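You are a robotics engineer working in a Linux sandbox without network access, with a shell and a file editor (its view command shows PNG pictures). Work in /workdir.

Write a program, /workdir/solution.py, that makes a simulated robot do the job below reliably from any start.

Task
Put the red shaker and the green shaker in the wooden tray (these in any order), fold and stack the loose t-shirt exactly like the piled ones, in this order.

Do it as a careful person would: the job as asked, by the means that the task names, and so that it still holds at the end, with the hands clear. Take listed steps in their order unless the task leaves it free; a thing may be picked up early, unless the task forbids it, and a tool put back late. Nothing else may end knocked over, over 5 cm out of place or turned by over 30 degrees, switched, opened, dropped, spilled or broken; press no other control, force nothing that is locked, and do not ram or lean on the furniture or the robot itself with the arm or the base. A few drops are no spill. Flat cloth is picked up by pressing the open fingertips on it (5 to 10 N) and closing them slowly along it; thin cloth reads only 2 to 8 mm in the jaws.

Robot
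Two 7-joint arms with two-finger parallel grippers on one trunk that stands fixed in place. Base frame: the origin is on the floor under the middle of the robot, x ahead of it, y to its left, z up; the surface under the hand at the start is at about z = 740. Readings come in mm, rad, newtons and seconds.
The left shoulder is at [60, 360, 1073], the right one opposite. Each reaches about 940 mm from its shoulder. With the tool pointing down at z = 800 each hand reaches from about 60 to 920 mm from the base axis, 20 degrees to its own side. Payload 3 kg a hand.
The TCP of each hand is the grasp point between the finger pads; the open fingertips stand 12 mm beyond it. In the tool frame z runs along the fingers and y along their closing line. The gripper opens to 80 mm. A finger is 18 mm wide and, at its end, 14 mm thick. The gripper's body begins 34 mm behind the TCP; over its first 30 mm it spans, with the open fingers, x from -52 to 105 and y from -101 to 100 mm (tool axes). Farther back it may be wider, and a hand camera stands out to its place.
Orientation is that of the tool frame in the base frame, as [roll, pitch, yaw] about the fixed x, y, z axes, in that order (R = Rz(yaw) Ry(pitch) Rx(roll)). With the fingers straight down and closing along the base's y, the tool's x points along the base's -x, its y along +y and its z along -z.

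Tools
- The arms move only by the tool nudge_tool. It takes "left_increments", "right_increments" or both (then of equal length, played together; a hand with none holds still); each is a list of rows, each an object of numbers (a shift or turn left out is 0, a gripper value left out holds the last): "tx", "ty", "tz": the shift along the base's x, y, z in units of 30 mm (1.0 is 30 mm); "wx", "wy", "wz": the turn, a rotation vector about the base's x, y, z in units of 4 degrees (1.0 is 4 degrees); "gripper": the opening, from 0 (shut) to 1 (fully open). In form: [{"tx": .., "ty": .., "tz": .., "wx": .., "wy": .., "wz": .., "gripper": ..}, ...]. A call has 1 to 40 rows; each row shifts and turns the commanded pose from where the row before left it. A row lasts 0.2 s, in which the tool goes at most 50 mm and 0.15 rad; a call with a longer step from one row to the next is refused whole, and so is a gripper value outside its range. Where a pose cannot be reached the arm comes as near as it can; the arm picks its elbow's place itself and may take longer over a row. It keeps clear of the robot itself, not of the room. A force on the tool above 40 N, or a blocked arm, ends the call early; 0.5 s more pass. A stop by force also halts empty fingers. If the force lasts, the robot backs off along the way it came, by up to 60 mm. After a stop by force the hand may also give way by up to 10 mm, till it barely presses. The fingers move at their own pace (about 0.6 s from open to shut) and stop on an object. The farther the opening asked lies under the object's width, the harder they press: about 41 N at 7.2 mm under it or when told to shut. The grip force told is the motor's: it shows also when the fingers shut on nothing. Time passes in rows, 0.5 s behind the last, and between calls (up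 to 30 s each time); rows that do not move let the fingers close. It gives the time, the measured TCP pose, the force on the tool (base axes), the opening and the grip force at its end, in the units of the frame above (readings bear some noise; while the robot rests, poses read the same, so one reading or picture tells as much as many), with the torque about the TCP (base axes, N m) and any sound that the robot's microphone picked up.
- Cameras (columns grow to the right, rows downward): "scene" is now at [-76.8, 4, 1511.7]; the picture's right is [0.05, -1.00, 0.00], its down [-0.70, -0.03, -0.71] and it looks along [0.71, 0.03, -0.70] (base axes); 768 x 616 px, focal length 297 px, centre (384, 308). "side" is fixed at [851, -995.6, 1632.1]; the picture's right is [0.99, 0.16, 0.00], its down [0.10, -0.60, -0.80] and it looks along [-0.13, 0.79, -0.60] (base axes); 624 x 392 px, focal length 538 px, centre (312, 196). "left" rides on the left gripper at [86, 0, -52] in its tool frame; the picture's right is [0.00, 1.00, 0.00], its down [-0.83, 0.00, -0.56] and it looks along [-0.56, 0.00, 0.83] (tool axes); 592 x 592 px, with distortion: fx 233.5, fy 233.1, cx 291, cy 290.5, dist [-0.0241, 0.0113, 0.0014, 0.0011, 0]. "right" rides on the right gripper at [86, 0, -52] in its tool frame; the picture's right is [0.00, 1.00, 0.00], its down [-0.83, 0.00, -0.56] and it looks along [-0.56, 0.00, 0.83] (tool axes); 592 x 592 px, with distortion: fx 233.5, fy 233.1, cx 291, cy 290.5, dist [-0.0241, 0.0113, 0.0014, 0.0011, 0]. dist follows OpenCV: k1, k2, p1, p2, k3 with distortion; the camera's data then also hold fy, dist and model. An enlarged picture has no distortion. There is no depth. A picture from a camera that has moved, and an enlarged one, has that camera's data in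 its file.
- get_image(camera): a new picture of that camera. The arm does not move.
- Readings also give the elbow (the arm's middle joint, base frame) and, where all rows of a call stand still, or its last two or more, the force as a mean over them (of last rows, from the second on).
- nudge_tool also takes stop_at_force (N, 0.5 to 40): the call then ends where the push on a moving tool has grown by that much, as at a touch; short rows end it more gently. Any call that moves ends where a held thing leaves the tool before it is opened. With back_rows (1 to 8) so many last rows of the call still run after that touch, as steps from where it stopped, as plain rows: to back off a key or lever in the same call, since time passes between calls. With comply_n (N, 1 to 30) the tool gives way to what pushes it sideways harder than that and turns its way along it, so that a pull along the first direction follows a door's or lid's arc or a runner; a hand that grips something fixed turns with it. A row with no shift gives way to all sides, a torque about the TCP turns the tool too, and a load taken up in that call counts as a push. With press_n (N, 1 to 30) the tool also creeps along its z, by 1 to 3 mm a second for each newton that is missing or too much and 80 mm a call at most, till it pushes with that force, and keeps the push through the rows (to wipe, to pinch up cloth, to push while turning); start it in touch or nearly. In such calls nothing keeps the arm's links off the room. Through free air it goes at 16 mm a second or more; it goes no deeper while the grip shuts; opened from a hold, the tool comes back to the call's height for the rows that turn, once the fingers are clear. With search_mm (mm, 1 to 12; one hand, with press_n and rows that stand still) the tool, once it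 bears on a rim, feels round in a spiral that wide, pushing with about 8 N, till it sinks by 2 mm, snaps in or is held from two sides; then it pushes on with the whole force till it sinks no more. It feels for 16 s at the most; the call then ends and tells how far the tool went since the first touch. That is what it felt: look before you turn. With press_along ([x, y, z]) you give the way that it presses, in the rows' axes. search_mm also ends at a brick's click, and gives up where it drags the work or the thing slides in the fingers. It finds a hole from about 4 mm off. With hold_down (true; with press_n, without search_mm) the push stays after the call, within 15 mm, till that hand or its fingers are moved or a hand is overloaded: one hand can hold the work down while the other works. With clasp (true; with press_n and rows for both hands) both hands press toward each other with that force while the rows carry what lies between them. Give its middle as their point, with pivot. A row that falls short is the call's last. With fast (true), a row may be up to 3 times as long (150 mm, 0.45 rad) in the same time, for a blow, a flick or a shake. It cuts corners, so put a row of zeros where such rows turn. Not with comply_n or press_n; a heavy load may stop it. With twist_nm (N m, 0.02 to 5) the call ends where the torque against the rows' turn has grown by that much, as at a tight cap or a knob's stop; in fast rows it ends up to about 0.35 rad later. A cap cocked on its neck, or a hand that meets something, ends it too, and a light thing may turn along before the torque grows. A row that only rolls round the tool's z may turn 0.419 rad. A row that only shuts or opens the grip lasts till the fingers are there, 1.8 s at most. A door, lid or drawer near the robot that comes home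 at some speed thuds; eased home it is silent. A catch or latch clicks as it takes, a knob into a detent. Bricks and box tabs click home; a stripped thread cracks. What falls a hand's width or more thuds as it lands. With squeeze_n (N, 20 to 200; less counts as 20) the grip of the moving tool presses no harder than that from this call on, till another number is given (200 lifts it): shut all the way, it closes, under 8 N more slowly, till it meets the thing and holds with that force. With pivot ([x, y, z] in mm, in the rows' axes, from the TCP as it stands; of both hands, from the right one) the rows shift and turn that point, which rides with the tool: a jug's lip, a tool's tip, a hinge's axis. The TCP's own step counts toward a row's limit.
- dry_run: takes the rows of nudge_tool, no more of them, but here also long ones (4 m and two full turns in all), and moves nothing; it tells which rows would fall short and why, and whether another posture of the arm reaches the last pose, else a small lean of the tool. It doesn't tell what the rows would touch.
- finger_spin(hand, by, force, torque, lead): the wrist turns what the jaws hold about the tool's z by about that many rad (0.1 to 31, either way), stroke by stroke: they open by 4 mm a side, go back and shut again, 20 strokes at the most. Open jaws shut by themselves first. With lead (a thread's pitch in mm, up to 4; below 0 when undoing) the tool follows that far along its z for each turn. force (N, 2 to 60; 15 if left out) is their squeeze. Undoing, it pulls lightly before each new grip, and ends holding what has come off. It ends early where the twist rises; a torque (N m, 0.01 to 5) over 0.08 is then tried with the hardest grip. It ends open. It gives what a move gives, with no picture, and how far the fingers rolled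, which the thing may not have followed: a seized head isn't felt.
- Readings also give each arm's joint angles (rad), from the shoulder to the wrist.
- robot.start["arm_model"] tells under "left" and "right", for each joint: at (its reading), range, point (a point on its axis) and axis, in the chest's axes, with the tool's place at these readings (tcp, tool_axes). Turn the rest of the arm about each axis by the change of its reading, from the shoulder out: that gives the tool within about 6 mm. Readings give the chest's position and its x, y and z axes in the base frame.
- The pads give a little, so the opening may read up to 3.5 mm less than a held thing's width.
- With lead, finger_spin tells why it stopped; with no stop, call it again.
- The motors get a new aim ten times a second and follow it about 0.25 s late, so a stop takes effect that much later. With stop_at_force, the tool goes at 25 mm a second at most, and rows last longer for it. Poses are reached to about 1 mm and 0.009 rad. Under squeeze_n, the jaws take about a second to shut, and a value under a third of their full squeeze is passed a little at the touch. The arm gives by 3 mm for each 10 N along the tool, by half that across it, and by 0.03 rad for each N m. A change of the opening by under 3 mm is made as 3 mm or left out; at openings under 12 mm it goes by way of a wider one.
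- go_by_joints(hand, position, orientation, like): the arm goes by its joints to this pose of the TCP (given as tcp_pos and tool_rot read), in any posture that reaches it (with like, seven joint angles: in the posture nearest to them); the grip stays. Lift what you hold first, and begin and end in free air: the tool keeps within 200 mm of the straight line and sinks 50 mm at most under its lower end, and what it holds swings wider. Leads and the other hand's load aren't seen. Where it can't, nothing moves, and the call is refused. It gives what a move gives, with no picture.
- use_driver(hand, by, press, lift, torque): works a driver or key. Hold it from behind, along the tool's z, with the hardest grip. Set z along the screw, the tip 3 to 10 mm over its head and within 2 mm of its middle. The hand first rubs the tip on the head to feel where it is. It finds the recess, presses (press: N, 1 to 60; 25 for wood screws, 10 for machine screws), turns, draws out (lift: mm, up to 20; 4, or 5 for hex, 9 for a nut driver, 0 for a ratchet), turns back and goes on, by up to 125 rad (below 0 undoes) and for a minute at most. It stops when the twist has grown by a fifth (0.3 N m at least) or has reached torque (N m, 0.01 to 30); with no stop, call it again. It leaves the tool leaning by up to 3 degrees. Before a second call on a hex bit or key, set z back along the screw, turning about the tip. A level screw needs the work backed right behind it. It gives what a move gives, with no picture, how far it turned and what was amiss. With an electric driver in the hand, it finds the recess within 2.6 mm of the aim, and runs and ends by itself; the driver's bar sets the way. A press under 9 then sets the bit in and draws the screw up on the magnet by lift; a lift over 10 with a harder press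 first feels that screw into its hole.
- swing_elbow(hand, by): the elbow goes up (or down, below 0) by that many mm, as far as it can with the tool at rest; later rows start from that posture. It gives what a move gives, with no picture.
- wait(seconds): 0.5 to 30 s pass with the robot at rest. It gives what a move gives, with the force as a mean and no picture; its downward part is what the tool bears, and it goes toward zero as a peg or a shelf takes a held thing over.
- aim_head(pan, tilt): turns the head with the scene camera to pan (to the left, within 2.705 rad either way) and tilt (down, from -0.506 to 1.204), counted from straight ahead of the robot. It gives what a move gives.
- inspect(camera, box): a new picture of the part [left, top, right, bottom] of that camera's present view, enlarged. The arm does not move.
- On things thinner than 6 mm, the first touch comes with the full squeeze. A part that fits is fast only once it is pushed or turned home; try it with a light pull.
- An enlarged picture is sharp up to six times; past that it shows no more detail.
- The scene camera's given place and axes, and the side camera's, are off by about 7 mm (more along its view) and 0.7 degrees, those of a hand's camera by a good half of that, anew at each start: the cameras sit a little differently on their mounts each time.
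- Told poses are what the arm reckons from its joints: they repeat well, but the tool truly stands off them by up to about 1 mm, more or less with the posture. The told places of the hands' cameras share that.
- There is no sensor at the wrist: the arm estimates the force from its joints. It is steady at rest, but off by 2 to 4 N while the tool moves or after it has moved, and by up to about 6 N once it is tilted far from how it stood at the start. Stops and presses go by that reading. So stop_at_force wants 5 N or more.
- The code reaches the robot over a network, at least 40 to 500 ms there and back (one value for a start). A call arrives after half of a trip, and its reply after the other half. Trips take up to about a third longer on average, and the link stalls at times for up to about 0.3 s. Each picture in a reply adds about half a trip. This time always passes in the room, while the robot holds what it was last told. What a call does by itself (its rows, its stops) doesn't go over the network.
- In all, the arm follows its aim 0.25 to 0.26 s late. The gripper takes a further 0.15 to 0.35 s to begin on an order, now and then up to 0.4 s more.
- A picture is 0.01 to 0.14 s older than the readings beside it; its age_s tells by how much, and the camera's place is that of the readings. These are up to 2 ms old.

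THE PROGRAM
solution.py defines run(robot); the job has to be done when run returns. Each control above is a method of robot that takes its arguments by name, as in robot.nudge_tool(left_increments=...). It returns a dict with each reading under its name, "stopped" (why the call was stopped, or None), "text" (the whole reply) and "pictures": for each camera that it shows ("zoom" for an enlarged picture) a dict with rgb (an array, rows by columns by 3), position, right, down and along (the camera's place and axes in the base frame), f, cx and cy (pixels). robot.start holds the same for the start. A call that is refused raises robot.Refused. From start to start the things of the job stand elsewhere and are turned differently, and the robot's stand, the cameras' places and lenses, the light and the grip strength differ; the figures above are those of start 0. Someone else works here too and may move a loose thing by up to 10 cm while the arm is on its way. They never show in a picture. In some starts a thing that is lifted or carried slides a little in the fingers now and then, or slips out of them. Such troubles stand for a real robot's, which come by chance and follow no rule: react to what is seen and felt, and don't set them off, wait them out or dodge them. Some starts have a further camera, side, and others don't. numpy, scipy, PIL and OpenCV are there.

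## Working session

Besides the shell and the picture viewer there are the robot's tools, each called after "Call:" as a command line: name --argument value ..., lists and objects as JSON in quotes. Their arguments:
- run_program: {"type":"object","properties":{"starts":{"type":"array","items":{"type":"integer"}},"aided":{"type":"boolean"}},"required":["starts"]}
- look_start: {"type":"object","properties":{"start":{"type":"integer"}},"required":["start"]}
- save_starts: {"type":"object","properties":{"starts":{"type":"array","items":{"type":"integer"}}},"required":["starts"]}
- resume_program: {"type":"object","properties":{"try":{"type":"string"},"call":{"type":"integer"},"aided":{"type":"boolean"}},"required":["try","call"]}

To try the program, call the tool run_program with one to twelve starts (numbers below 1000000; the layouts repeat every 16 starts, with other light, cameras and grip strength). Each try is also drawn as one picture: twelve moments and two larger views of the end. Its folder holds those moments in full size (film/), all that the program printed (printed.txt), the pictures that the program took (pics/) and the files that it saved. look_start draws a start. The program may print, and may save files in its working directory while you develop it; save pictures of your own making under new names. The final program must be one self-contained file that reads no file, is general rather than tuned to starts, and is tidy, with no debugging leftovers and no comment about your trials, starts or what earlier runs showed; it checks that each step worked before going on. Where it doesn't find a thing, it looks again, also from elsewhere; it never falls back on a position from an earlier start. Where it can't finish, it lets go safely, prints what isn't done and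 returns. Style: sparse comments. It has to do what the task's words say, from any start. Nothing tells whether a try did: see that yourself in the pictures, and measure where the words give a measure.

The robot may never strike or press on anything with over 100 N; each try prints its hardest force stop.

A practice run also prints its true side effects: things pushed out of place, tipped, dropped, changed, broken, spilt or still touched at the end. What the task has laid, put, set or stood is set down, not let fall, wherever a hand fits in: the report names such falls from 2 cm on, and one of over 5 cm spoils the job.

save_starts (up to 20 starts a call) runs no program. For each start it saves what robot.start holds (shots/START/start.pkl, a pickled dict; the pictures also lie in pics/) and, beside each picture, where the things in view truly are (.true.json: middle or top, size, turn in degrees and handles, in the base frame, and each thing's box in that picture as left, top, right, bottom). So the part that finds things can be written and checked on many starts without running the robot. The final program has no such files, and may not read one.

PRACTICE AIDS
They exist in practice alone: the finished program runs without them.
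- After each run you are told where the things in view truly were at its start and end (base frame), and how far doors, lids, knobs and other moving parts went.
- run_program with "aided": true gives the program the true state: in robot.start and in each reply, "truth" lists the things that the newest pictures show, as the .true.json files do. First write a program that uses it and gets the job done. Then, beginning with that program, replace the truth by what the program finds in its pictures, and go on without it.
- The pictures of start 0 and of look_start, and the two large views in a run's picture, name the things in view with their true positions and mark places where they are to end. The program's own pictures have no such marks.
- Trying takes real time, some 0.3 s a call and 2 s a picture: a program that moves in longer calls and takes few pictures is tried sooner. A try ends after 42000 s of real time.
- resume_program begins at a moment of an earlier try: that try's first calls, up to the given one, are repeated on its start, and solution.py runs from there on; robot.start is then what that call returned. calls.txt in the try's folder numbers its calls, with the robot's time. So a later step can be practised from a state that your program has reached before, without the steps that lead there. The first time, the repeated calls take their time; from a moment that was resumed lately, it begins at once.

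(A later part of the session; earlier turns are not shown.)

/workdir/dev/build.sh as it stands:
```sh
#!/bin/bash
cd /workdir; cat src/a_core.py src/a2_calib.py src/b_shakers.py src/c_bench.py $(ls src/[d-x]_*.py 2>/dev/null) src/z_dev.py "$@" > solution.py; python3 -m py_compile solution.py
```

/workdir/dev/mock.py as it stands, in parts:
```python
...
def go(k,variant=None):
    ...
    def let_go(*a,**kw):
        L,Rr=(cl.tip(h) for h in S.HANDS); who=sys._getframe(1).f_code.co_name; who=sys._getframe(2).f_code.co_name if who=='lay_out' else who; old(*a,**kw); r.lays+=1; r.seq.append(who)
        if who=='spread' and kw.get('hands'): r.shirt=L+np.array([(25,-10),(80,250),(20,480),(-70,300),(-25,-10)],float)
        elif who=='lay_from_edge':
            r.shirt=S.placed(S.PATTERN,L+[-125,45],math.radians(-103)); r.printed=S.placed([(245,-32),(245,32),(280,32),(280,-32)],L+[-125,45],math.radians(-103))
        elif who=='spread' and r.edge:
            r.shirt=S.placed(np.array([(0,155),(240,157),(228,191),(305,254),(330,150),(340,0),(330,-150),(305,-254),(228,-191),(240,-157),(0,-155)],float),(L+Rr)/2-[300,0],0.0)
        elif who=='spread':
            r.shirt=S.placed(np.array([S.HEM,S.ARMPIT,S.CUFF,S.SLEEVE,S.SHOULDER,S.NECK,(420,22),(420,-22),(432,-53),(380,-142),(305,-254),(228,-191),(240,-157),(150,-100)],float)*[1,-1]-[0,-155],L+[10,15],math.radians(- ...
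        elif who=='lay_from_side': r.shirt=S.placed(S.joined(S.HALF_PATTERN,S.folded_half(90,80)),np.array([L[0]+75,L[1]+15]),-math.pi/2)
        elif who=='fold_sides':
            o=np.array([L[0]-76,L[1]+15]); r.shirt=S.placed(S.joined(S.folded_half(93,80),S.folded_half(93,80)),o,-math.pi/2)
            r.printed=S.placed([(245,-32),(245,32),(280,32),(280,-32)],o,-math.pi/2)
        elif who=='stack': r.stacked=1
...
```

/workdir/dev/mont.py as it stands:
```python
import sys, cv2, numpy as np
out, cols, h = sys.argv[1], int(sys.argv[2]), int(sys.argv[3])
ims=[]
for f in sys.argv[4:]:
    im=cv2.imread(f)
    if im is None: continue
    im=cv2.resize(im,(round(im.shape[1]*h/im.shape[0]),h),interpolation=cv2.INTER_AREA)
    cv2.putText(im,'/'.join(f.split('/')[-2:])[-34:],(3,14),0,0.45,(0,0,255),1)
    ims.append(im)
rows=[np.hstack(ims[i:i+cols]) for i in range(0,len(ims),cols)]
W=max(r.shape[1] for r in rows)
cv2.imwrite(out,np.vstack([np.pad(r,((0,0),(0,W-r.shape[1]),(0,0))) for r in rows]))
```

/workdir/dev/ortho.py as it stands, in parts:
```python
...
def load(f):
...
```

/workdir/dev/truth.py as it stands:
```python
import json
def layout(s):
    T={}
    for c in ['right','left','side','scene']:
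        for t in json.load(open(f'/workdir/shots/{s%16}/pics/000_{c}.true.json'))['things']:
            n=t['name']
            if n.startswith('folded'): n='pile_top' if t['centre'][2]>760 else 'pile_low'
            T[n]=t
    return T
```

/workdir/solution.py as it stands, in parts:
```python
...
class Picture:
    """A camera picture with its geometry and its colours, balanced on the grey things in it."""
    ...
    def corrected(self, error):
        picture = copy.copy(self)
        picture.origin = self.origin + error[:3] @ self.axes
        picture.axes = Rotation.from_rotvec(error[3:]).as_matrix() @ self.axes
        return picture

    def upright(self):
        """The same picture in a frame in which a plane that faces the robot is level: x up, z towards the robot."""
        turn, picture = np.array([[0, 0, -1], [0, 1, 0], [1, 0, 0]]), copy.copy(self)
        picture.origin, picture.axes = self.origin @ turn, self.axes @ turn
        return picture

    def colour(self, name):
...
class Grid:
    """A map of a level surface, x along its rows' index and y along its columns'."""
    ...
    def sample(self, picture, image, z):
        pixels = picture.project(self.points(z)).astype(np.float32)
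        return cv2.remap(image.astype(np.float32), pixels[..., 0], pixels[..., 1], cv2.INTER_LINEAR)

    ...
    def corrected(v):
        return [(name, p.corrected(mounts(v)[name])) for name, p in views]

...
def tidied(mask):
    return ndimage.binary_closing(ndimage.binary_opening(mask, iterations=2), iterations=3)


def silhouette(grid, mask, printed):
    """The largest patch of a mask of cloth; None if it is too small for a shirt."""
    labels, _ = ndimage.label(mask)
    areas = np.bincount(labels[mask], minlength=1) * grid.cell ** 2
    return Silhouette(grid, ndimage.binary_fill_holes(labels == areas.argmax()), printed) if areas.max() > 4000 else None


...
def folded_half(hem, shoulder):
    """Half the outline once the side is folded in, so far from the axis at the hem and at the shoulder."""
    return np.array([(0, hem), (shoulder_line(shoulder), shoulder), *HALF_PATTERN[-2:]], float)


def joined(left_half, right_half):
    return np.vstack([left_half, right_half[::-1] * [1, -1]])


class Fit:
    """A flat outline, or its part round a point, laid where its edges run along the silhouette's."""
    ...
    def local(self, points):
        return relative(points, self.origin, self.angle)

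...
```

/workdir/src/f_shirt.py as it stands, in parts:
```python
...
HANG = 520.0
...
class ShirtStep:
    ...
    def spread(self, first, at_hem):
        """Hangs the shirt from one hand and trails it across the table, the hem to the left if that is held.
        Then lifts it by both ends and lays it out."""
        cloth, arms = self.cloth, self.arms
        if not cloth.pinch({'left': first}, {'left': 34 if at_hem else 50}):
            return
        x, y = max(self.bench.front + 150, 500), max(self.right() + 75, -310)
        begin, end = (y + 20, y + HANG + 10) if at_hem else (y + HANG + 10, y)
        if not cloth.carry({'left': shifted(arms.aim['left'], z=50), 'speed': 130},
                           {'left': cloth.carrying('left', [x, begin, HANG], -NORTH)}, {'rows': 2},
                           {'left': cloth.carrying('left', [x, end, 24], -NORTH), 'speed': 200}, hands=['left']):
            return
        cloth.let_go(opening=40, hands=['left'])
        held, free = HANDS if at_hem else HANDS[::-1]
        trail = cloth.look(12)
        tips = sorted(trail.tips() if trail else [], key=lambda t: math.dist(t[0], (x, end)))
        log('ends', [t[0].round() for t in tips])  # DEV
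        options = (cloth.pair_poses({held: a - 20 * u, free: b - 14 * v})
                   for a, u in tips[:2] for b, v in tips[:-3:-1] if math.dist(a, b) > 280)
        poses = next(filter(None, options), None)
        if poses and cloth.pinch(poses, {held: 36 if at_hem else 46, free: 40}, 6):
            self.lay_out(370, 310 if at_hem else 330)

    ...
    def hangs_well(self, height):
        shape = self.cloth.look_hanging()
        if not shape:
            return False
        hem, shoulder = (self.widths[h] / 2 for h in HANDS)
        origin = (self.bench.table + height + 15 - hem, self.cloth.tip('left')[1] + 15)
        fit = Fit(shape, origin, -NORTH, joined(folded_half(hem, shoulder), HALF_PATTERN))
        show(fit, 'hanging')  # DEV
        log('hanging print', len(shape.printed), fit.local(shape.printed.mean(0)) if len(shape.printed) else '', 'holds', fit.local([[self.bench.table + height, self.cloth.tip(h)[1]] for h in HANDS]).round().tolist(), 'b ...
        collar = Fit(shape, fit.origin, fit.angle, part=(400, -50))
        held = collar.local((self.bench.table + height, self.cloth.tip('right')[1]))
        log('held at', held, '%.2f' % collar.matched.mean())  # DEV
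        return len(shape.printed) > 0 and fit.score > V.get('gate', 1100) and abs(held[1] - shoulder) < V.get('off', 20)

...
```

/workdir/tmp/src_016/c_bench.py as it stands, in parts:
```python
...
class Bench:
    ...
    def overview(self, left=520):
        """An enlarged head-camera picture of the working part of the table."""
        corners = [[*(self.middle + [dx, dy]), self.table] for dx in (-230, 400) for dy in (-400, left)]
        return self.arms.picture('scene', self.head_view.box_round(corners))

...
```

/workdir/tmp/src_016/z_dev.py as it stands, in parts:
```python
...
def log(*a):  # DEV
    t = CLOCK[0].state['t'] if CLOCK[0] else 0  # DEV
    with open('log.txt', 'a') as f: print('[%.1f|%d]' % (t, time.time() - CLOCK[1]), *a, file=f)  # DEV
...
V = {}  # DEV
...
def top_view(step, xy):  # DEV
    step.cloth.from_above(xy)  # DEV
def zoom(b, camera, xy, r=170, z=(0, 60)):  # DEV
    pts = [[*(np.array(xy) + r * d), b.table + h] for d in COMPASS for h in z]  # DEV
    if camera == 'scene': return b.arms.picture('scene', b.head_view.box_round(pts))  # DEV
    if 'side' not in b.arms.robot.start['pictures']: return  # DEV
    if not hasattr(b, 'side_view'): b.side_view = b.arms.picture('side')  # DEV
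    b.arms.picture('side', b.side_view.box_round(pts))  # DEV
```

```bash
cd /workdir; cat src/a_core.py src/z_dev.py
```

```text
"""Puts two egg shakers in a tray, then spreads, folds and stacks a t-shirt."""
import copy
import math
import re
import pickle, time, traceback  # DEV

import cv2
import numpy as np
from scipy import ndimage, optimize, spatial
from scipy.spatial.transform import Rotation

HANDS = ('left', 'right')
SIDE = {'left': 1.0, 'right': -1.0}
OTHER = {'left': 'right', 'right': 'left'}
FINGERTIP = 12.0
FULL_OPENING = 80.0
ROW_TIME, ROW_SHIFT, ROW_TURN = 0.2, 48.0, 0.145
ARM_LENGTH, HAND_LENGTH, WRIST_OFFSET = 719.0, 207.0, 88.0
COMPASS = np.array([(math.cos(a), math.sin(a)) for a in np.linspace(0, 2 * math.pi, 48, endpoint=False)])
HAND_CAMERA = (86.0, 0.0, -52.0)
HAND_HULL = np.array([(x, y, z) for x in (-52, 45) for y in (-101, -50, 0, 50, 101) for z in (-34, -110)]
                     + [(x, y, z) for x, z in ((85, -34), (108, -50), (108, -80)) for y in (-25, 25)]
                     + [(x, y, -280) for x in (-60, 60) for y in (-60, 60)], float)


class Trouble(Exception):
    """A step did not work out."""


def unit(v):
    v = np.asarray(v, float)
    return v / max(np.linalg.norm(v), 1e-9)


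def heading(angle):
    return np.array([math.cos(angle), math.sin(angle)])


def angle_of(v):
    return math.atan2(v[1], v[0])


def leftward(v):
    return np.array([-v[1], v[0]])


def wrap(angle, period=2 * math.pi):
    return (angle + period / 2) % period - period / 2


def pose(xy, z, yaw=0.0, lean=(0.0, 0.0)):
    """Fingers down, closing along y turned by yaw, then leant so that they point towards lean (rad)."""
    return np.array([xy[0], xy[1], z, yaw, lean[0], lean[1]], float)


def shifted(p, xy=(0.0, 0.0), z=0.0):
    return p + np.array([xy[0], xy[1], z, 0.0, 0.0, 0.0])


def rotation(p):
    return (Rotation.from_rotvec([p[5], -p[4], 0.0]) * Rotation.from_euler('z', p[3])
            * Rotation.from_euler('y', math.pi))


# ---------------------------------------------------------------- arms

class Arms:
    """Plays paths of poses on both arms and keeps track of what they were told."""

    def __init__(self, robot):
        self.robot = robot
        self.state = dict(robot.start)
        chest = np.array(self.state['chest position'])
        self.shoulder = {h: chest + np.array(robot.start['arm_model'][h]['point'][0]) for h in HANDS}
        self.aim = {h: self.measured(h, 0.0) for h in HANDS}
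        self.shut = dict.fromkeys(HANDS, False)
        self.mounts = {}

    def note(self, reply):
        self.state.update(reply)
        return reply

    def opening(self, hand):
        return self.state[hand + '_opening']

    def force(self, hand):
        return np.array(self.state[hand + '_wrist_force'])

    def measured(self, hand, near_yaw):
        turn = Rotation.from_euler('xyz', self.state[hand + '_tool_rot'])
        along = turn.apply([0, 0, 1])
        lean = unit(along[:2]) * math.acos(np.clip(-along[2], -1, 1))
        upright = Rotation.from_rotvec([lean[1], -lean[0], 0.0]).inv() * turn
        yaw = near_yaw + wrap(angle_of(upright.apply([-1, 0, 0])) - near_yaw)
        tcp = self.state[hand + '_tcp_pos']
        return pose(tcp, tcp[2], yaw, lean)

    def bearing(self, hand, xy):
        return angle_of(np.asarray(xy[:2]) - self.shoulder[hand][:2])

    def slack(self, hand, p):
        """By how many mm the arm is longer than it needs to be for this pose."""
        along = rotation(p).apply([0, 0, 1])
        back = self.shoulder[hand] - (p[:3] - HAND_LENGTH * along)
        wrist = back - WRIST_OFFSET * unit(back - (back @ along) * along)
        return ARM_LENGTH - np.linalg.norm(wrist)

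    def yaw_near(self, hand, xy, yaw, wanted, period=math.pi):
        """The yaw equal to the given one (modulo period) that the wrist allows, nearest to the wanted."""
        middle = self.bearing(hand, xy) - SIDE[hand] * 0.785
        options = [middle + wrap(yaw - middle, period) + k * period for k in (-1, 0, 1)]
        return min(options, key=lambda y: abs(y - wanted) + 100 * max(0.0, abs(y - middle) - 2.6))

    def plan(self, steps):
        """Cuts steps into steps of one row. A step holds poses under 'left' and 'right',
        openings (mm) under 'grip', and a 'speed' or a number of 'rows'."""
        now = {h: self.aim[h] for h in HANDS if any(h in s or h in s.get('grip', ()) for s in steps)}
        path = []
        for step in steps:
            goal = {h: step.get(h, p) for h, p in now.items()}
            shift = max(np.linalg.norm(goal[h][:3] - p[:3]) for h, p in now.items())
            per_row = min(ROW_SHIFT, step.get('speed', math.inf) * ROW_TIME)
            count = max(step.get('rows', 1), math.ceil(shift / per_row - 1e-6))
            count = max(count, math.ceil(max(np.abs(goal[h] - p)[3:].max() for h, p in now.items()) / ROW_TURN - 1e-6))
            while max(self.row_turn(p, goal[h], count) for h, p in now.items()) > ROW_TURN + 0.003:
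                count += 1
            for k in range(1, count + 1):
                path.append({h: p + (goal[h] - p) * k / count for h, p in now.items()})
            path[-count]['grip'] = step.get('grip', {})
            now = goal
        return path

    def rows(self, path):
        rows = {}
        for hand in (h for h in HANDS if h in path[0]):
            poses = [self.aim[hand]] + [step[hand] for step in path]
            rows[hand + '_increments'] = [self.row(a, b) for a, b in zip(poses, poses[1:])]
            for row, step in zip(rows[hand + '_increments'], path):
                if hand in step.get('grip', ()):
                    row['gripper'] = min(1.0, step['grip'][hand] / FULL_OPENING)
        return rows

    def feasible(self, *steps):
        try:
            text = self.robot.dry_run(**self.rows(self.plan(steps)[:40]))['text']
        except self.robot.Refused:
            return False
        log('dry', text[:300])  # DEV
        return 'short by' not in text

    def arrived(self, hand, p, within=5.0):
        found = self.measured(hand, p[3])
        return np.linalg.norm(found[:3] - p[:3]) < within and np.abs(found[3:] - p[3:]).max() < within / 50

    def play(self, *steps, **options):
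        """Gives the reason if the robot stopped on the way. Past a row that falls short, it goes on."""
        path = self.plan(steps)
        while path:
            lead = self.plan(path[:1])
            part = (lead + path[1:])[:40]
            reply = self.note(self.robot.nudge_tool(**self.rows(part), **options))
            short = re.search(r'as far as the arm can: rows? (\d+)', reply['text'])
            done = min(int(short.group(1)), len(part)) if short else len(part)
            for step in part[:done]:
                self.shut.update({h: opening == 0 for h, opening in step.get('grip', {}).items()})
            for hand in (h for h in HANDS if h in part[0]):
                told = part[done - 1][hand]
                if short or reply['stopped'] or np.abs(told - self.measured(hand, told[3]))[:3].max() > 6: log(hand, 'told', told, 'off', self.measured(hand, told[3]) - told, (reply['stopped'] or '')[:110], [l[60:] for l in reply['text'].split('\n') if 'reach' in l and hand in l[:6]])  # DEV
                astray = short or reply['stopped'] or 'press_n' in options or not self.arrived(hand, told, 3)
                self.aim[hand] = self.measured(hand, told[3]) if astray else told
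            if reply['stopped']:
                return reply['stopped']
            path = path[max(1, done - len(lead) + 1):]
        return None

    def posture(self, hand, p, splay):
        """Roughly the joint angles for a pose with the elbow up, swung outward by splay."""
        bearing, reach = self.bearing(hand, p), np.linalg.norm(p[:2] - self.shoulder[hand][:2])
        upright = [-SIDE[hand] * bearing, np.interp(reach, [360, 800], [-0.6, 0.8]), 0.0,
                   np.interp(reach, [360, 560, 800], [2.5, 2.1, 1.0]), 0.0, 1.1, SIDE[hand] * (p[3] - bearing)]
        return upright + splay * np.array([1.15, 0.0, -1.0, 0.0, -0.65, 0.0, 0.55])

    def travel(self, hand, p, splay=0.0):
        """Goes to a pose in free air by the joints, which leaves them room for the moves that follow."""
        try:
            self.note(self.robot.go_by_joints(hand=hand, position=p[:3].tolist(),
                                              orientation=rotation(p).as_euler('xyz').tolist(),
                                              like=self.posture(hand, p, splay).tolist()))
        except self.robot.Refused as e:
            log('travel refused', hand, p, e)  # DEV
            self.play({hand: p})
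            return
        log('travel', hand, p, np.array(self.state[hand + '_joint angles']), self.state['stopped'] or '', self.measured(hand, p[3]) - p)  # DEV
        self.aim[hand] = p if self.arrived(hand, p, 3) else self.measured(hand, p[3])

    @staticmethod
    def row(a, b):
        turn = np.degrees((rotation(b) * rotation(a).inv()).as_rotvec()) / 4
        values = [*((b[:3] - a[:3]) / 30), *turn]
        return {k: float(v) for k, v in zip(('tx', 'ty', 'tz', 'wx', 'wy', 'wz'), values) if abs(v) > 1e-7}

    @staticmethod
    def row_turn(a, b, count):
        turns = [rotation(a + (b - a) * k / count) for k in range(count + 1)]
        return max((q * p.inv()).magnitude() for p, q in zip(turns, turns[1:]))

    def picture(self, camera, box=None):
        if box is None:
            reply = self.robot.get_image(camera=camera)
        else:
            reply = self.robot.inspect(camera=camera, box=[int(round(v)) for v in box])
        data = self.note(reply)['pictures'][camera if box is None else 'zoom']
        keep(self, data, camera)  # DEV
        return Picture(data).corrected(self.mounts.get(camera, np.zeros(6)))


# ---------------------------------------------------------------- pictures

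class Picture:
    """A camera picture with its geometry and its colours, balanced on the grey things in it."""

    def __init__(self, data):
        self.rgb = np.asarray(data['rgb'])
        self.origin = np.array(data['position'], float)
        self.axes = np.array([data['right'], data['down'], data['along']], float)
        self.focal = np.array([data['f'], data.get('fy', data['f'])], float)
        self.centre = np.array([data['cx'], data['cy']], float)
        self.dist = np.array(data.get('dist', [0.0] * 5), float)
        self.size = np.array(self.rgb.shape[1::-1])
        level = np.log(cv2.GaussianBlur(self.rgb.astype(np.float32), (0, 0), 0.8) + 6)
        warm, blueless = level[..., 0] - level[..., 1], level[..., 1] - level[..., 2]
        grey = (np.hypot(warm, blueless) < 0.22) & (self.rgb.max(2) < 235) & (self.rgb.min(2) > 30)
        if grey.sum() > 500:
            warm, blueless = warm - np.median(warm[grey]), blueless - np.median(blueless[grey])
        self.warm, self.blueless, self.light = warm, blueless, level.mean(2)

    def corrected(self, error):
        picture = copy.copy(self)
        picture.origin = self.origin + error[:3] @ self.axes
        picture.axes = Rotation.from_rotvec(error[3:]).as_matrix() @ self.axes
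        return picture

    def upright(self):
        """The same picture in a frame in which a plane that faces the robot is level: x up, z towards the robot."""
        turn, picture = np.array([[0, 0, -1], [0, 1, 0], [1, 0, 0]]), copy.copy(self)
        picture.origin, picture.axes = self.origin @ turn, self.axes @ turn
        return picture

    def colour(self, name):
        a, b = self.warm, self.blueless
        if name == 'red':
            return (a > 0.55) & (b < 0.5 * a - 0.05)
        if name == 'green':
            return (a < -0.25) & (b > 0.15)
        if name == 'yellow':
            glare = np.interp(self.rgb[..., 1], [190, 215, 238, 250], [0.33, 0.22, 0.2, 0.09])
            return (b - a > glare) & (a > -0.1) & (self.rgb[..., 2] < 228)
        if name == 'print':
            return (a > 0.33) & (b < a + 0.05)
        if name == 'brown':
            return (a > 0.16) & (a < 0.8) & (b > 0.04) & (b < 1.3 * a + 0.1)
        return np.hypot(a, b) < 0.17

    def bend(self, q):
        k1, k2, p1, p2, k3 = self.dist
        x, y = q[..., 0], q[..., 1]
        r = np.minimum(x * x + y * y, 4.0)
        return np.stack([x * k + 2 * p1 * x * y + p2 * (r + 2 * x * x),
                         y * k + p1 * (r + 2 * y * y) + 2 * p2 * x * y], -1)

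    def project(self, points):
        local = (np.asarray(points, float) - self.origin) @ self.axes.T
        return self.bend(local[..., :2] / np.maximum(local[..., 2:], 1e-3)) * self.focal + self.centre

    def rays(self, pixels):
        bent = (np.asarray(pixels, float) - self.centre) / self.focal
        q = bent.copy()
        for _ in range(5):
            q += bent - self.bend(q)
        return np.concatenate([q, np.ones_like(q[..., :1])], -1) @ self.axes

    def on_level(self, pixels, z):
        rays = self.rays(pixels)
        reach = (z - self.origin[2]) / np.minimum(rays[..., 2:], -1e-3)
        return self.origin[:2] + rays[..., :2] * reach

    def onto_level(self, points, z):
        """Where points in space seem to lie on the level z."""
        away = np.asarray(points, float) - self.origin
        return self.origin[:2] + away[..., :2] * (z - self.origin[2]) / away[..., 2:]

    def box_round(self, points):
        pixels = self.project(points)
        return [*np.clip(pixels.min(0), 0, self.size - 9), *np.clip(pixels.max(0), 8, self.size - 1)]

    def blobs(self, mask, z, least=20):
        """The outlines of a mask's patches, in the picture and on the level z."""
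        mask = cv2.morphologyEx(mask.astype(np.uint8), cv2.MORPH_OPEN, np.ones((3, 3), np.uint8))
        found = cv2.findContours(mask, cv2.RETR_EXTERNAL, cv2.CHAIN_APPROX_NONE)[0]
        return [Blob(self, c[:, 0], z) for c in found if cv2.contourArea(c) >= least]


class Blob:
    def __init__(self, picture, pixels, z):
        self.picture, self.pixels, self.z = picture, pixels, z
        self.outline = picture.on_level(pixels, z)
        points = self.outline.astype(np.float32)
        moments = cv2.moments(points)
        self.area = max(abs(moments['m00']), 1e-6)
        self.centre = np.array([moments['m10'], moments['m01']]) / (moments['m00'] or 1e-6)
        self.solidity = self.area / max(cv2.contourArea(cv2.convexHull(points)), 1e-6)
        self.whole = bool(pixels.min() > 0 and (pixels.max(0) < picture.size - 1).all())

    def filled(self):
        mask = np.zeros(self.picture.rgb.shape[:2], np.uint8)
        return cv2.fillPoly(mask, [self.pixels], 1)

    def share_inside(self, mask):
        hull = cv2.fillPoly(np.zeros(mask.shape, np.uint8), [cv2.convexHull(self.pixels)], 1)
        return mask[hull > 0].mean()

    def share_around(self, mask):
        inner = cv2.dilate(self.filled(), np.ones((7, 7), np.uint8))
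        return mask[cv2.dilate(inner, np.ones((7, 7), np.uint8)) > inner].mean()

    def misfit(self, points):
        """By how much the hull of points in space seems to stand out from the outline, all round."""
        return (self.picture.onto_level(points, self.z) @ COMPASS.T).max(0) - (self.outline @ COMPASS.T).max(0)

    def fit(self, model, guess):
        """Fits the hull of model(parameters) to the outline; gives them and the misfit."""
        result = optimize.least_squares(lambda v: self.misfit(model(v)), guess, loss='soft_l1', f_scale=1.5,
                                        max_nfev=40)
        return result.x, float(np.sqrt(np.mean(result.fun ** 2)))


def placed(local, xy, angle, z=0.0):
    """Points given along and across a direction, put at xy."""
    local = np.asarray(local, float)
    world = local.copy()
    world[..., :2] = xy + local[..., :1] * heading(angle) + local[..., 1:2] * leftward(heading(angle))
    world[..., 2:] += z
    return world


def relative(points, xy, angle):
    away = np.asarray(points, float)[..., :2] - xy
    return np.stack([away @ heading(angle), away @ leftward(heading(angle))], -1)

np.set_printoptions(precision=2, suppress=True, linewidth=200)  # DEV
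LOG = []  # DEV
CLOCK = [None, time.time(), 0]  # DEV
def log(*a):  # DEV
    t = CLOCK[0].state['t'] if CLOCK[0] else 0  # DEV
    with open('log.txt', 'a') as f: print('[%.1f|%d]' % (t, time.time() - CLOCK[1]), *a, file=f)  # DEV
def keep(arms, data, camera):  # DEV
    CLOCK[2] += 1  # DEV
    name = 'p%02d' % CLOCK[2]  # DEV
    cv2.imwrite(name + '.jpg', data['rgb'][..., ::-1], [cv2.IMWRITE_JPEG_QUALITY, 90])  # DEV
    pickle.dump((data, {k: v for k, v in arms.state.items() if k not in ('pictures', 'text', 'arm_model')}, camera, arms.mounts.get(camera)), open(name + '.pkl', 'wb'))  # DEV
    log(name, camera, truth_shirt(arms))  # DEV
def truth_shirt(arms):  # DEV
    for t in arms.state.get('truth') or []:  # DEV
        if t['name'] == 'yellow t-shirt': return {k: (np.array(v).astype(int).tolist() if k != 'lies_open' else v) for k, v in t.items() if k in ('own_corners', 'neck', 'lies_open', 'top_z')}  # DEV
V = {}  # DEV
def hs(arms, *hands):  # DEV
    return ' '.join('%s%s o%.1f f%.0f F%s' % (h[0], np.round(arms.state[h + '_tcp_pos']), arms.opening(h), arms.state[h + '_finger_force'], arms.force(h)) for h in hands)  # DEV
def snap(b, side=False):  # DEV
    a = b.arms  # DEV
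    a.picture('scene', b.head_view.box_round([[*(b.middle + [dx, dy]), b.table + dz] for dx in (-230, 250) for dy in (-380, 400) for dz in (0, 330)]))  # DEV
    if side and 'side' in a.robot.start['pictures']: a.picture('side')  # DEV
def show(fit, name):  # DEV
    pickle.dump((name, fit.place(fit.points), fit.matched, fit.shape.points, fit.score), open('p%02d.fit' % CLOCK[2], 'wb'))  # DEV
    log('fit', name, 'score %.0f' % fit.score, 'origin', fit.origin, 'angle %.0f' % math.degrees(fit.angle), 'matched %.2f' % fit.matched.mean(), 'area %.0f' % (fit.shape.area / 1000))  # DEV
def top_view(step, xy):  # DEV
    step.cloth.from_above(xy)  # DEV
def zoom(b, camera, xy, r=170, z=(0, 60)):  # DEV
    pts = [[*(np.array(xy) + r * d), b.table + h] for d in COMPASS for h in z]  # DEV
    if camera == 'scene': return b.arms.picture('scene', b.head_view.box_round(pts))  # DEV
    if 'side' not in b.arms.robot.start['pictures']: return  # DEV
    if not hasattr(b, 'side_view'): b.side_view = b.arms.picture('side')  # DEV
    b.arms.picture('side', b.side_view.box_round(pts))  # DEV
```

```bash
cd /workdir; python - <<'E'
s=open('dev/mock.py').read()
s=s.replace("""        if who=='spread' and kw.get('hands'): r.shirt=L+np.array([(25,-10),(80,250),(20,480),(-70,300),(-25,-10)],float)
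""","""        if who=='spread' and kw.get('hands'):
            at_hem=sys._getframe(1).f_locals['at_hem']; r.seq[-1]='trailL' if at_hem else 'trailR'
            r.shirt=L+np.array([(25,-10),(80,250),(20,480),(-70,300),(-25,-10)],float)*[1,-1 if at_hem else 1]; r.printed=None
            if at_hem: r.edge=0
""")
open('dev/mock.py','w').write(s)
E
cat > dev/e11.py <<'E'
STARTS = {486.5: 0, 631.1: 1, 561.1: 2, 508.8: 3, 485.2: 4, 528.0: 5, 455.9: 6, 583.8: 7, 521.6: 8, 497.6: 9, 583.0: 10, 507.4: 11, 594.5: 12, 523.9: 13, 486.1: 14, 622.7: 15}
VARIANTS = {4: dict(), 13: dict(hem=10), 11: dict(shoulder=22, hem=10), 8: dict(shoulder=22, hem=14), 14: dict(hem=10, inset=24), 3: dict(shoulder=22, hem=6)}
def variants(robot):
    x = robot.start['left_tcp_pos'][0]
    V.update(rounds=9); V.update(VARIANTS.get(STARTS[min(STARTS, key=lambda k: abs(k - x))], {}))
    log('variant', V)
def finale(step):
    b = step.bench; c = step.cloth.pile.centre
    b.overview()
    if step.pushed: top_view(step, c); zoom(b, 'scene', c); zoom(b, 'side', c)
    log('end', [{k: v for k, v in t.items() if k in ('name', 'centre', 'corners', 'top_z', 'size', 'yaw')} for t in b.arms.state.get('truth') or [] if 'shirt' in t['name']])
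E
dev/build.sh dev/e11.py; time python dev/mock.py 0 1 2 3 4 5 6 7 8 9 10 11 12 13 14 15 2>&1 | cut -c1-420
```

```text
0 ok t 209 trailR spread m_edge _sides stack pushed 0 ['stacking drag 50 span 129.48578365728594', 'pushed back 0.0'] []
1 ok t 265 trailR spread trailL spread m_edge _sides stack pushed 0 ['stacking drag 50 span 129.63996076110132', 'pushed back 0.0'] [{'left hits': (0, array([600.  , 497.81, 776.2 ,  -1.57,   0.  ,  -0.  ]))}, {'left hits': (0, array([600.  , 497.81, 812.2 ,  -1.57,   0.  ,  -0.  ]))}, {'left hits': (0, array([607.78, 487.58, 812.2 ,  -1.56,   0.  ,   0.  ]))}]
2 ok t 210 trailR spread m_edge _sides stack pushed 0 ['stacking drag 50 span 128.855046655153 {', 'pushed back 0.0'] []
3 ok t 264 trailR spread trailL spread m_edge _sides stack pushed 0 ['stacking drag 25 span 130.03997333139284', 'pushed back 0.0'] []
4 ok t 242 trailR spread m_edge _sides stack pushed 5 ['pushed 130 None [0. 0. 0. 0. 0. 0.] r[ 5', 'stacking drag 35 span 129.12012822548257', 'pushed -125.56881593191042 None [0. 0. 0', 'pushed back 4.569375111661557'] [{'left near': (0, array([ 340.,  417., 1080.,   -0.,    0.,   -0.]))}]
5 ok t 266 trailR spread trailL spread m_side _sides stack pushed 0 ['stacking drag 50 span 128.98880479035796', 'pushed back 0.0'] []
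6 ok t 210 trailR spread m_edge _sides stack pushed 0 ['stacking drag 50 span 129.14769035502667', 'pushed back 0.0'] []
7 ok t 265 trailR spread trailL spread m_edge _sides stack pushed 0 ['stacking drag 50 span 129.3798549992336 ', 'pushed back 0.0'] []
8 ok t 210 trailR spread m_edge _sides stack pushed 0 ['stacking drag 50 span 129.28087890778616', 'pushed back 0.0'] []
9 ok t 265 trailR spread trailL spread m_edge _sides stack pushed 0 ['stacking drag 50 span 128.79948990317746', 'pushed back 0.0'] [{'left hits': (0, array([600.  , 479.19, 776.2 ,  -1.57,   0.  ,  -0.  ]))}, {'left hits': (0, array([600.  , 479.19, 812.2 ,  -1.57,   0.  ,  -0.  ]))}]
10 ok t 209 trailR spread m_edge _sides stack pushed 0 ['stacking drag 40 span 130.1485609244396 ', 'pushed back 0.0'] []
11 ok t 267 trailR spread trailL spread m_side _sides stack pushed 0 ['stacking drag 50 span 130.04963588551027', 'pushed back 0.0'] []
12 ok t 210 trailR spread m_edge _sides stack pushed 0 ['stacking drag 50 span 128.33424111199517', 'pushed back 0.0'] []
13 ok t 295 trailR spread trailL spread m_edge _sides stack pushed 5 ['pushed 40 None [0. 0. 0. 0. 0. 0.] r[ 49', 'stacking drag 40 span 130.20650699752798', 'pushed -35.629765945349845 None [0. 0. 0', 'pushed back 4.879338890435903'] [{'left near': (0, array([ 341.,  413., 1078.,   -0.,    0.,   -0.]))}]
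14 ok t 211 trailR spread m_side _sides stack pushed 0 ['stacking drag 50 span 129.1409212172312 ', 'pushed back 0.0'] []
15 ok t 263 trailR spread trailL spread m_edge _sides stack pushed 0 ['stacking drag 50 span 128.99590433168262', 'pushed back 0.0'] [{'left near': (0, array([ 329.,  464., 1090.,   -0.,    0.,   -0.]))}]
real	1m23.130s
user	1m22.112s
sys	0m1.036s
```

```bash
cd /workdir; ls shots/1/pics; python dev/mont.py tmp/m.png 2 500 shots/1/pics/*scene.png shots/9/pics/*scene.png shots/1/pics/*side.png shots/4/pics/*scene.png 2>&1 | tail -1; cat src/c_bench.py | sed -n 1,140p
```

```text
000_left.json
000_left.png
000_left.true.json
000_right.json
000_right.png
000_right.true.json
000_scene.json
000_scene.png
000_scene.true.json
000_side.json
000_side.png
000_side.true.json

# ---------------------------------------------------------------- the work place

TABLE_THICKNESS, SILL_ROOM = 25.0, 65.0


class Bench:
    """The table and what is on it, as the robot has seen and felt it."""

    def __init__(self, robot):
        self.arms = Arms(robot)
        CLOCK[0] = self.arms  # DEV
        self.table = 740.0
        self.touch = {}
        self.pile_seen = self.middle = self.front = self.back = self.clear = None

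    def parked(self, hand):
        return pose((330.0, 600.0 * SIDE[hand]), self.table + 380)

    def park(self):
        arms = self.arms
        if any(np.abs(arms.aim[h] - self.parked(h)).max() > 0.01 for h in HANDS):
            low = [h for h in HANDS if arms.aim[h][2] < self.table + 170]
            rise = [{h: shifted(arms.aim[h], z=self.table + 170 - arms.aim[h][2]) for h in low}] if low else []
            arms.play(*rise, {h: self.parked(h) for h in HANDS})
        for hand in HANDS:
            elbow_aside = -0.9 < arms.state[hand + '_joint angles'][2] < -0.05
            if not (elbow_aside and arms.arrived(hand, self.parked(hand), 25)):
                arms.travel(hand, self.parked(hand), splay=0.35)

    def overview(self, left=520):
        """An enlarged head-camera picture of the working part of the table."""
        corners = [[*(self.middle + [dx, dy]), self.table] for dx in (-230, 400) for dy in (-400, left)]
        return self.arms.picture('scene', self.head_view.box_round(corners))

    def garments(self, picture):
        """The pile, which shows a print and is compact, and the loose shirt."""
        cloth = [b for b in picture.blobs(picture.colour('yellow'), self.table + 35, 100)
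                 if 18000 < b.area < 250000 and b.share_around(picture.colour('grey')) > 0.4]
        printed = [b for b in cloth if b.solidity > 0.75 and b.share_inside(picture.colour('print')) > 0.03]
        pile = max(printed, key=lambda b: b.solidity, default=None)
        loose = max((b for b in cloth if b is not pile), key=lambda b: b.area, default=None)
        return pile, loose

    def survey(self):
        """Turns the head to the work, calibrates the cameras, maps the free table and feels its height."""
        arms = self.arms
        self.park()
        for pan in (None, 0.0, 0.5, -0.5):
            if pan is not None:
                arms.note(arms.robot.aim_head(pan=pan, tilt=0.8))
            pile, loose = self.garments(arms.picture('scene', [150, 150, 618, 470]))
            if pile and loose:
                break
        else:
            raise Trouble('the pile and the loose t-shirt were not found')
        self.pile_seen, self.middle = pile.centre, (pile.centre + loose.centre) / 2
        arms.note(arms.robot.aim_head(pan=angle_of(self.middle + 100), tilt=0.8))
        self.head_view = arms.picture('scene')
        views = [('scene', self.overview())]
        for dx, dy, z, yaw, lean_x, lean_y in ((-90, 250, 250, 0, 0, 0), (-110, 230, 270, -0.7, -0.35, 0),
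                                               (-30, 240, 210, -1.4, 0, 0.35), (30, 260, 260, -2.8, 0.3, 0)):
            arms.play({h: pose(self.middle + [dx, dy * SIDE[h]], self.table + z, yaw * SIDE[h],
                               (lean_x, lean_y * SIDE[h])) for h in HANDS}, {'rows': 1})
            views += [(h, arms.picture(h)) for h in HANDS]
        arms.mounts = calibrate(views, Grid(self.middle - [320, 620], self.middle + [480, 780], 2.0), self.table)
        picture = views[0][1].corrected(arms.mounts['scene'])
        self.find_edges(picture)
        self.map_table(picture)
        for hand in HANDS:
            if not any(self.feel_table(hand, self.middle + [-60, aside * SIDE[hand]]) for aside in (100, 300, -100)):
                raise Trouble('the table top was not felt')
        log(self.touch)  # DEV

    def find_edges(self, picture):
        """The table's near edge, and how far the hands may go towards the wall and its sill."""
        grid = Grid(self.middle - [330, 100], self.middle + [620, 350], 2.0)
        x = grid.xy[:, 0, 0]
        floor = grid.sample(picture, picture.colour('brown'), self.table).mean(1) > 0.5
        foot = x[floor & (x < self.middle[0])].max(initial=x[0])
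        self.front = foot + (foot - picture.origin[0]) * TABLE_THICKNESS / (picture.origin[2] - self.table)
        light = cv2.GaussianBlur(grid.sample(picture, picture.light, self.table), (0, 0), 1.5)
        step = np.median(np.gradient(light, axis=0), 1)
        step = np.abs(step - ndimage.median_filter(step, 21)) * (x > self.front + 480) * (x < self.front + 680)
        self.back = x[np.argmax(step > 0.6 * step.max())] - SILL_ROOM
        log('front', self.front, 'back', self.back)  # DEV

    def map_table(self, picture):
        """How far each place of the table lies from things and edges."""
        grid = self.grid = Grid(self.middle - [330, 520], self.middle + [520, 800], 3.0)
        grey = grid.sample(picture, picture.colour('grey'), self.table) > 0.5
        light = cv2.GaussianBlur(grid.sample(picture, picture.light, self.table), (0, 0), 1.2)
        smooth = np.hypot(*np.gradient(light)) < 0.045
        labels, _ = ndimage.label(ndimage.binary_opening(grey & smooth, iterations=4))
        near = np.linalg.norm(grid.xy - self.middle, axis=-1) < 200
        bare = labels == np.bincount(labels[near & (labels > 0)]).argmax()
        specks, _ = ndimage.label(~bare)
        bare |= np.bincount(specks.ravel())[specks] < 80
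        self.bare = bare
        self.clear = ndimage.distance_transform_edt(bare) * grid.cell
        cv2.imwrite('bare.png', bare[::-1, ::-1].astype(np.uint8) * 255)  # DEV

    def free_spot(self, hands, wanted):
        """A bare place near the wanted one that these hands reach."""
        xy = self.grid.xy
        beyond = np.max([np.linalg.norm(xy - self.arms.shoulder[h][:2], axis=-1) for h in hands], 0) - 750
        score = np.minimum(self.clear, 95) - 0.1 * np.linalg.norm(xy - wanted, axis=-1) - 2 * np.maximum(beyond, 0)
        return xy[np.unravel_index(score.argmax(), score.shape)]

    def feel_table(self, hand, near):
        """Finds the told height at which this hand's fingertips just touch the table."""
        arms = self.arms
        xy = self.free_spot([hand], near)
        level = self.table + FINGERTIP
        arms.play({hand: pose(xy, level + 150), OTHER[hand]: self.parked(OTHER[hand]), 'grip': {hand: 30}},
                  {hand: pose(xy, level + 14)}, {'rows': 1})
        touched = arms.play({hand: pose(xy, level - 20), 'speed': 12}, stop_at_force=8)
        self.touch[hand] = arms.aim[hand][2]
        arms.play({hand: pose(xy, level + 150)})
        return touched and abs(self.touch[hand] - level) < 6

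    def leant(self, hand, p, most=0.4, slack=10.0):
        """The pose, leant away from the shoulder as far as the reach asks for."""
        outward = heading(self.arms.bearing(hand, p))
        for lean in np.arange(0, most + 0.01, 0.025):
            q = np.append(p[:4], p[4:] + lean * outward)
            if self.arms.slack(hand, q) >= slack:
                break
        return q


class ShakerStep:
    def __init__(self, bench):
        self.bench, self.arms = bench, bench.arms
        self.tray = None

    def look(self):
        """Where the shakers are, from the head or else from above with either hand."""
        bench, arms = self.bench, self.arms
        bench.park()
```

View /workdir/tmp/m.png

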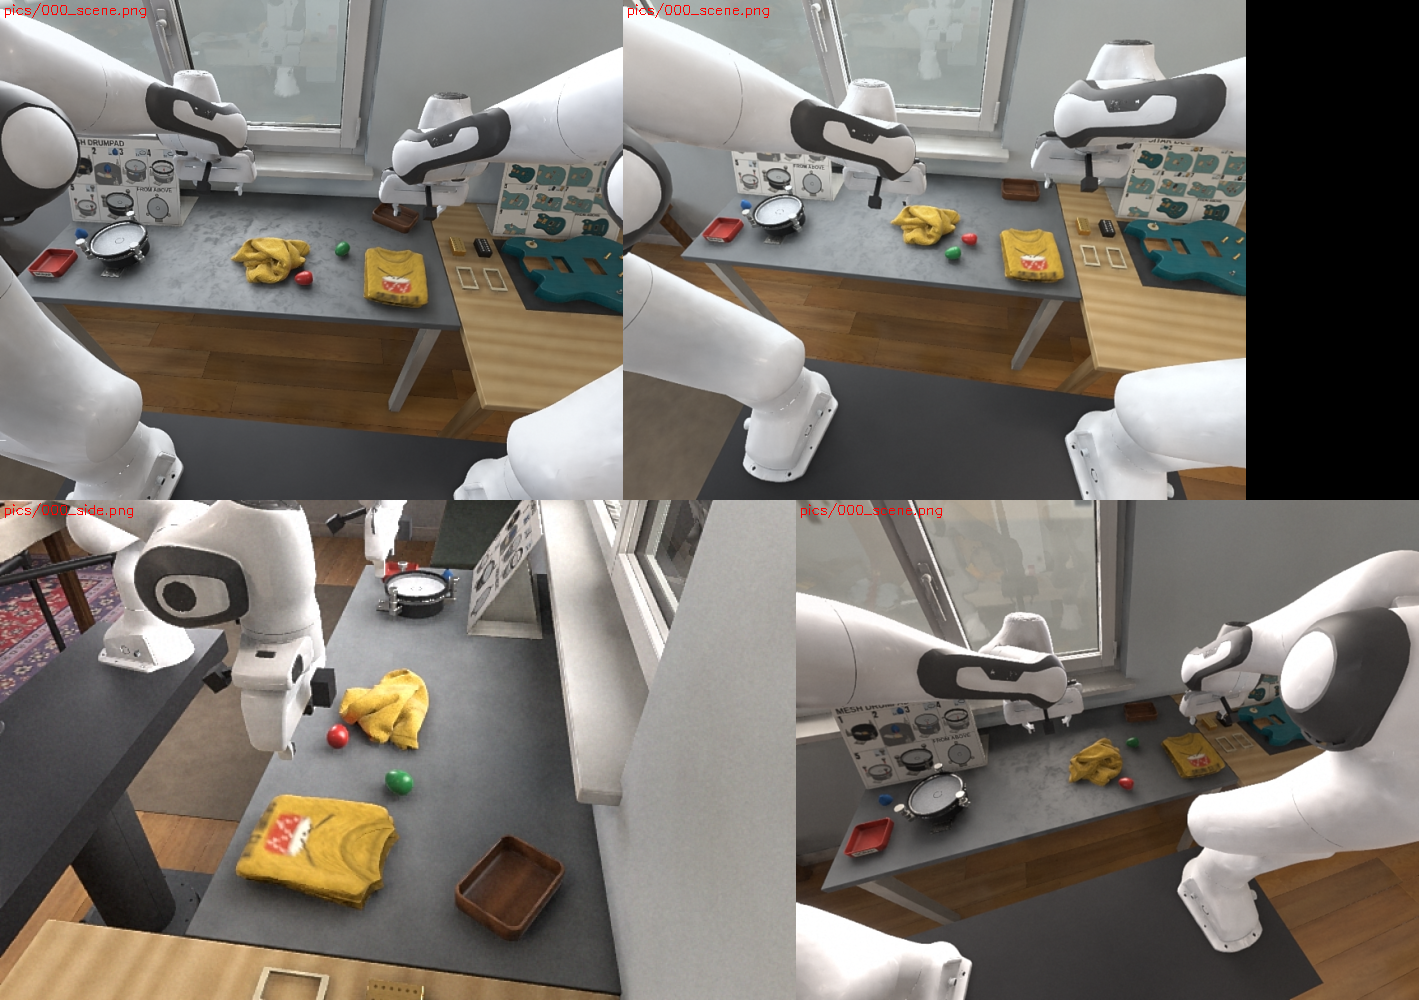

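```bash
cd /workdir; python - <<'E'
s=open('src/f_shirt.py').read()
s=s.replace("""        begin, end = (y + 20, y + HANG + 10) if at_hem else (y + HANG + 10, y)
""","""        begin, end = (y + 10, min(y + HANG + 10, cloth.left - 115)) if at_hem else (y + HANG + 10, y)
""")
open('src/f_shirt.py','w').write(s)
E
dev/build.sh dev/e11.py; python dev/mock.py 1 9 2>&1 | cut -c1-300; cat > dev/t_hang.py <<'E'
import sys,pickle,numpy as np,math
sys.path.insert(0,'/workdir')
import solution as S, os
os.chdir('/workdir/tmp/mock')
import glob
for a in sys.argv[1:]:
    run,p=a.split(':')
    f=glob.glob('/workdir/runs/%s*/**/p%s.pkl'%(run,p),recursive=True)[0]
    data,st,cam,mount=pickle.load(open(f,'rb'))
    pic=S.Picture(data).corrected(mount).upright()
    x,right=st['right_tcp_pos'][:2]; left=st['left_tcp_pos'][1]; top=st['left_tcp_pos'][2]
    grid=S.Grid((744,right-90),(top+30,left+70),2.0)
    yellow,red=(grid.sample(pic,pic.colour(c),-x)>0.5 for c in('yellow','red'))
    shape=S.silhouette(grid,S.tidied(yellow|red),red)
    hem,sh=90.5,81
    z=top-12
    fit=S.Fit(shape,(z+15-hem,left+15),-S.NORTH,S.joined(S.folded_half(hem,sh),S.HALF_PATTERN))
    collar=S.Fit(shape,fit.origin,fit.angle,part=(400,-50))
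    print(a,'score %.0f'%fit.score,'held',fit.local((z,right)).round(),collar.local((z,right)).round(),'%.2f'%collar.matched.mean(),len(shape.printed))
E
ls runs | tail -20; python dev/t_hang.py 014_start0:33 014_start15:38 014_start2:40
```

```text
1 ok t 265 trailR spread trailL spread m_edge _sides stack pushed 0 ['stacking drag 50 span 129.63996076110132', 'pushed back 0.0'] []
9 ok t 265 trailR spread trailL spread m_edge _sides stack pushed 0 ['stacking drag 50 span 128.79948990317746', 'pushed back 0.0'] []
010_start5
010_start6
011_start6
012_start6
013_start6
014_start0
014_start11
014_start13
014_start15
014_start2
014_start4
015_start0
015_start15
015_start4
016_start11
016_start13
016_start14
016_start3
016_start4
016_start8
014_start0:33 score 1279 held [409.  70.] [403.  75.] 0.96 550
014_start15:38 score 1012 held [404.  79.] [401.  79.] 0.86 728
014_start2:40 score 1461 held [407.  71.] [405.  70.] 0.94 489
```

```bash
cd /workdir; sed -i "s/V.get('gate', 1100)/V.get('gate', 1000)/" src/f_shirt.py; dev/build.sh dev/e11.py; python -m py_compile solution.py && cp -r src tmp/src_017
```

```text
(no output)
```

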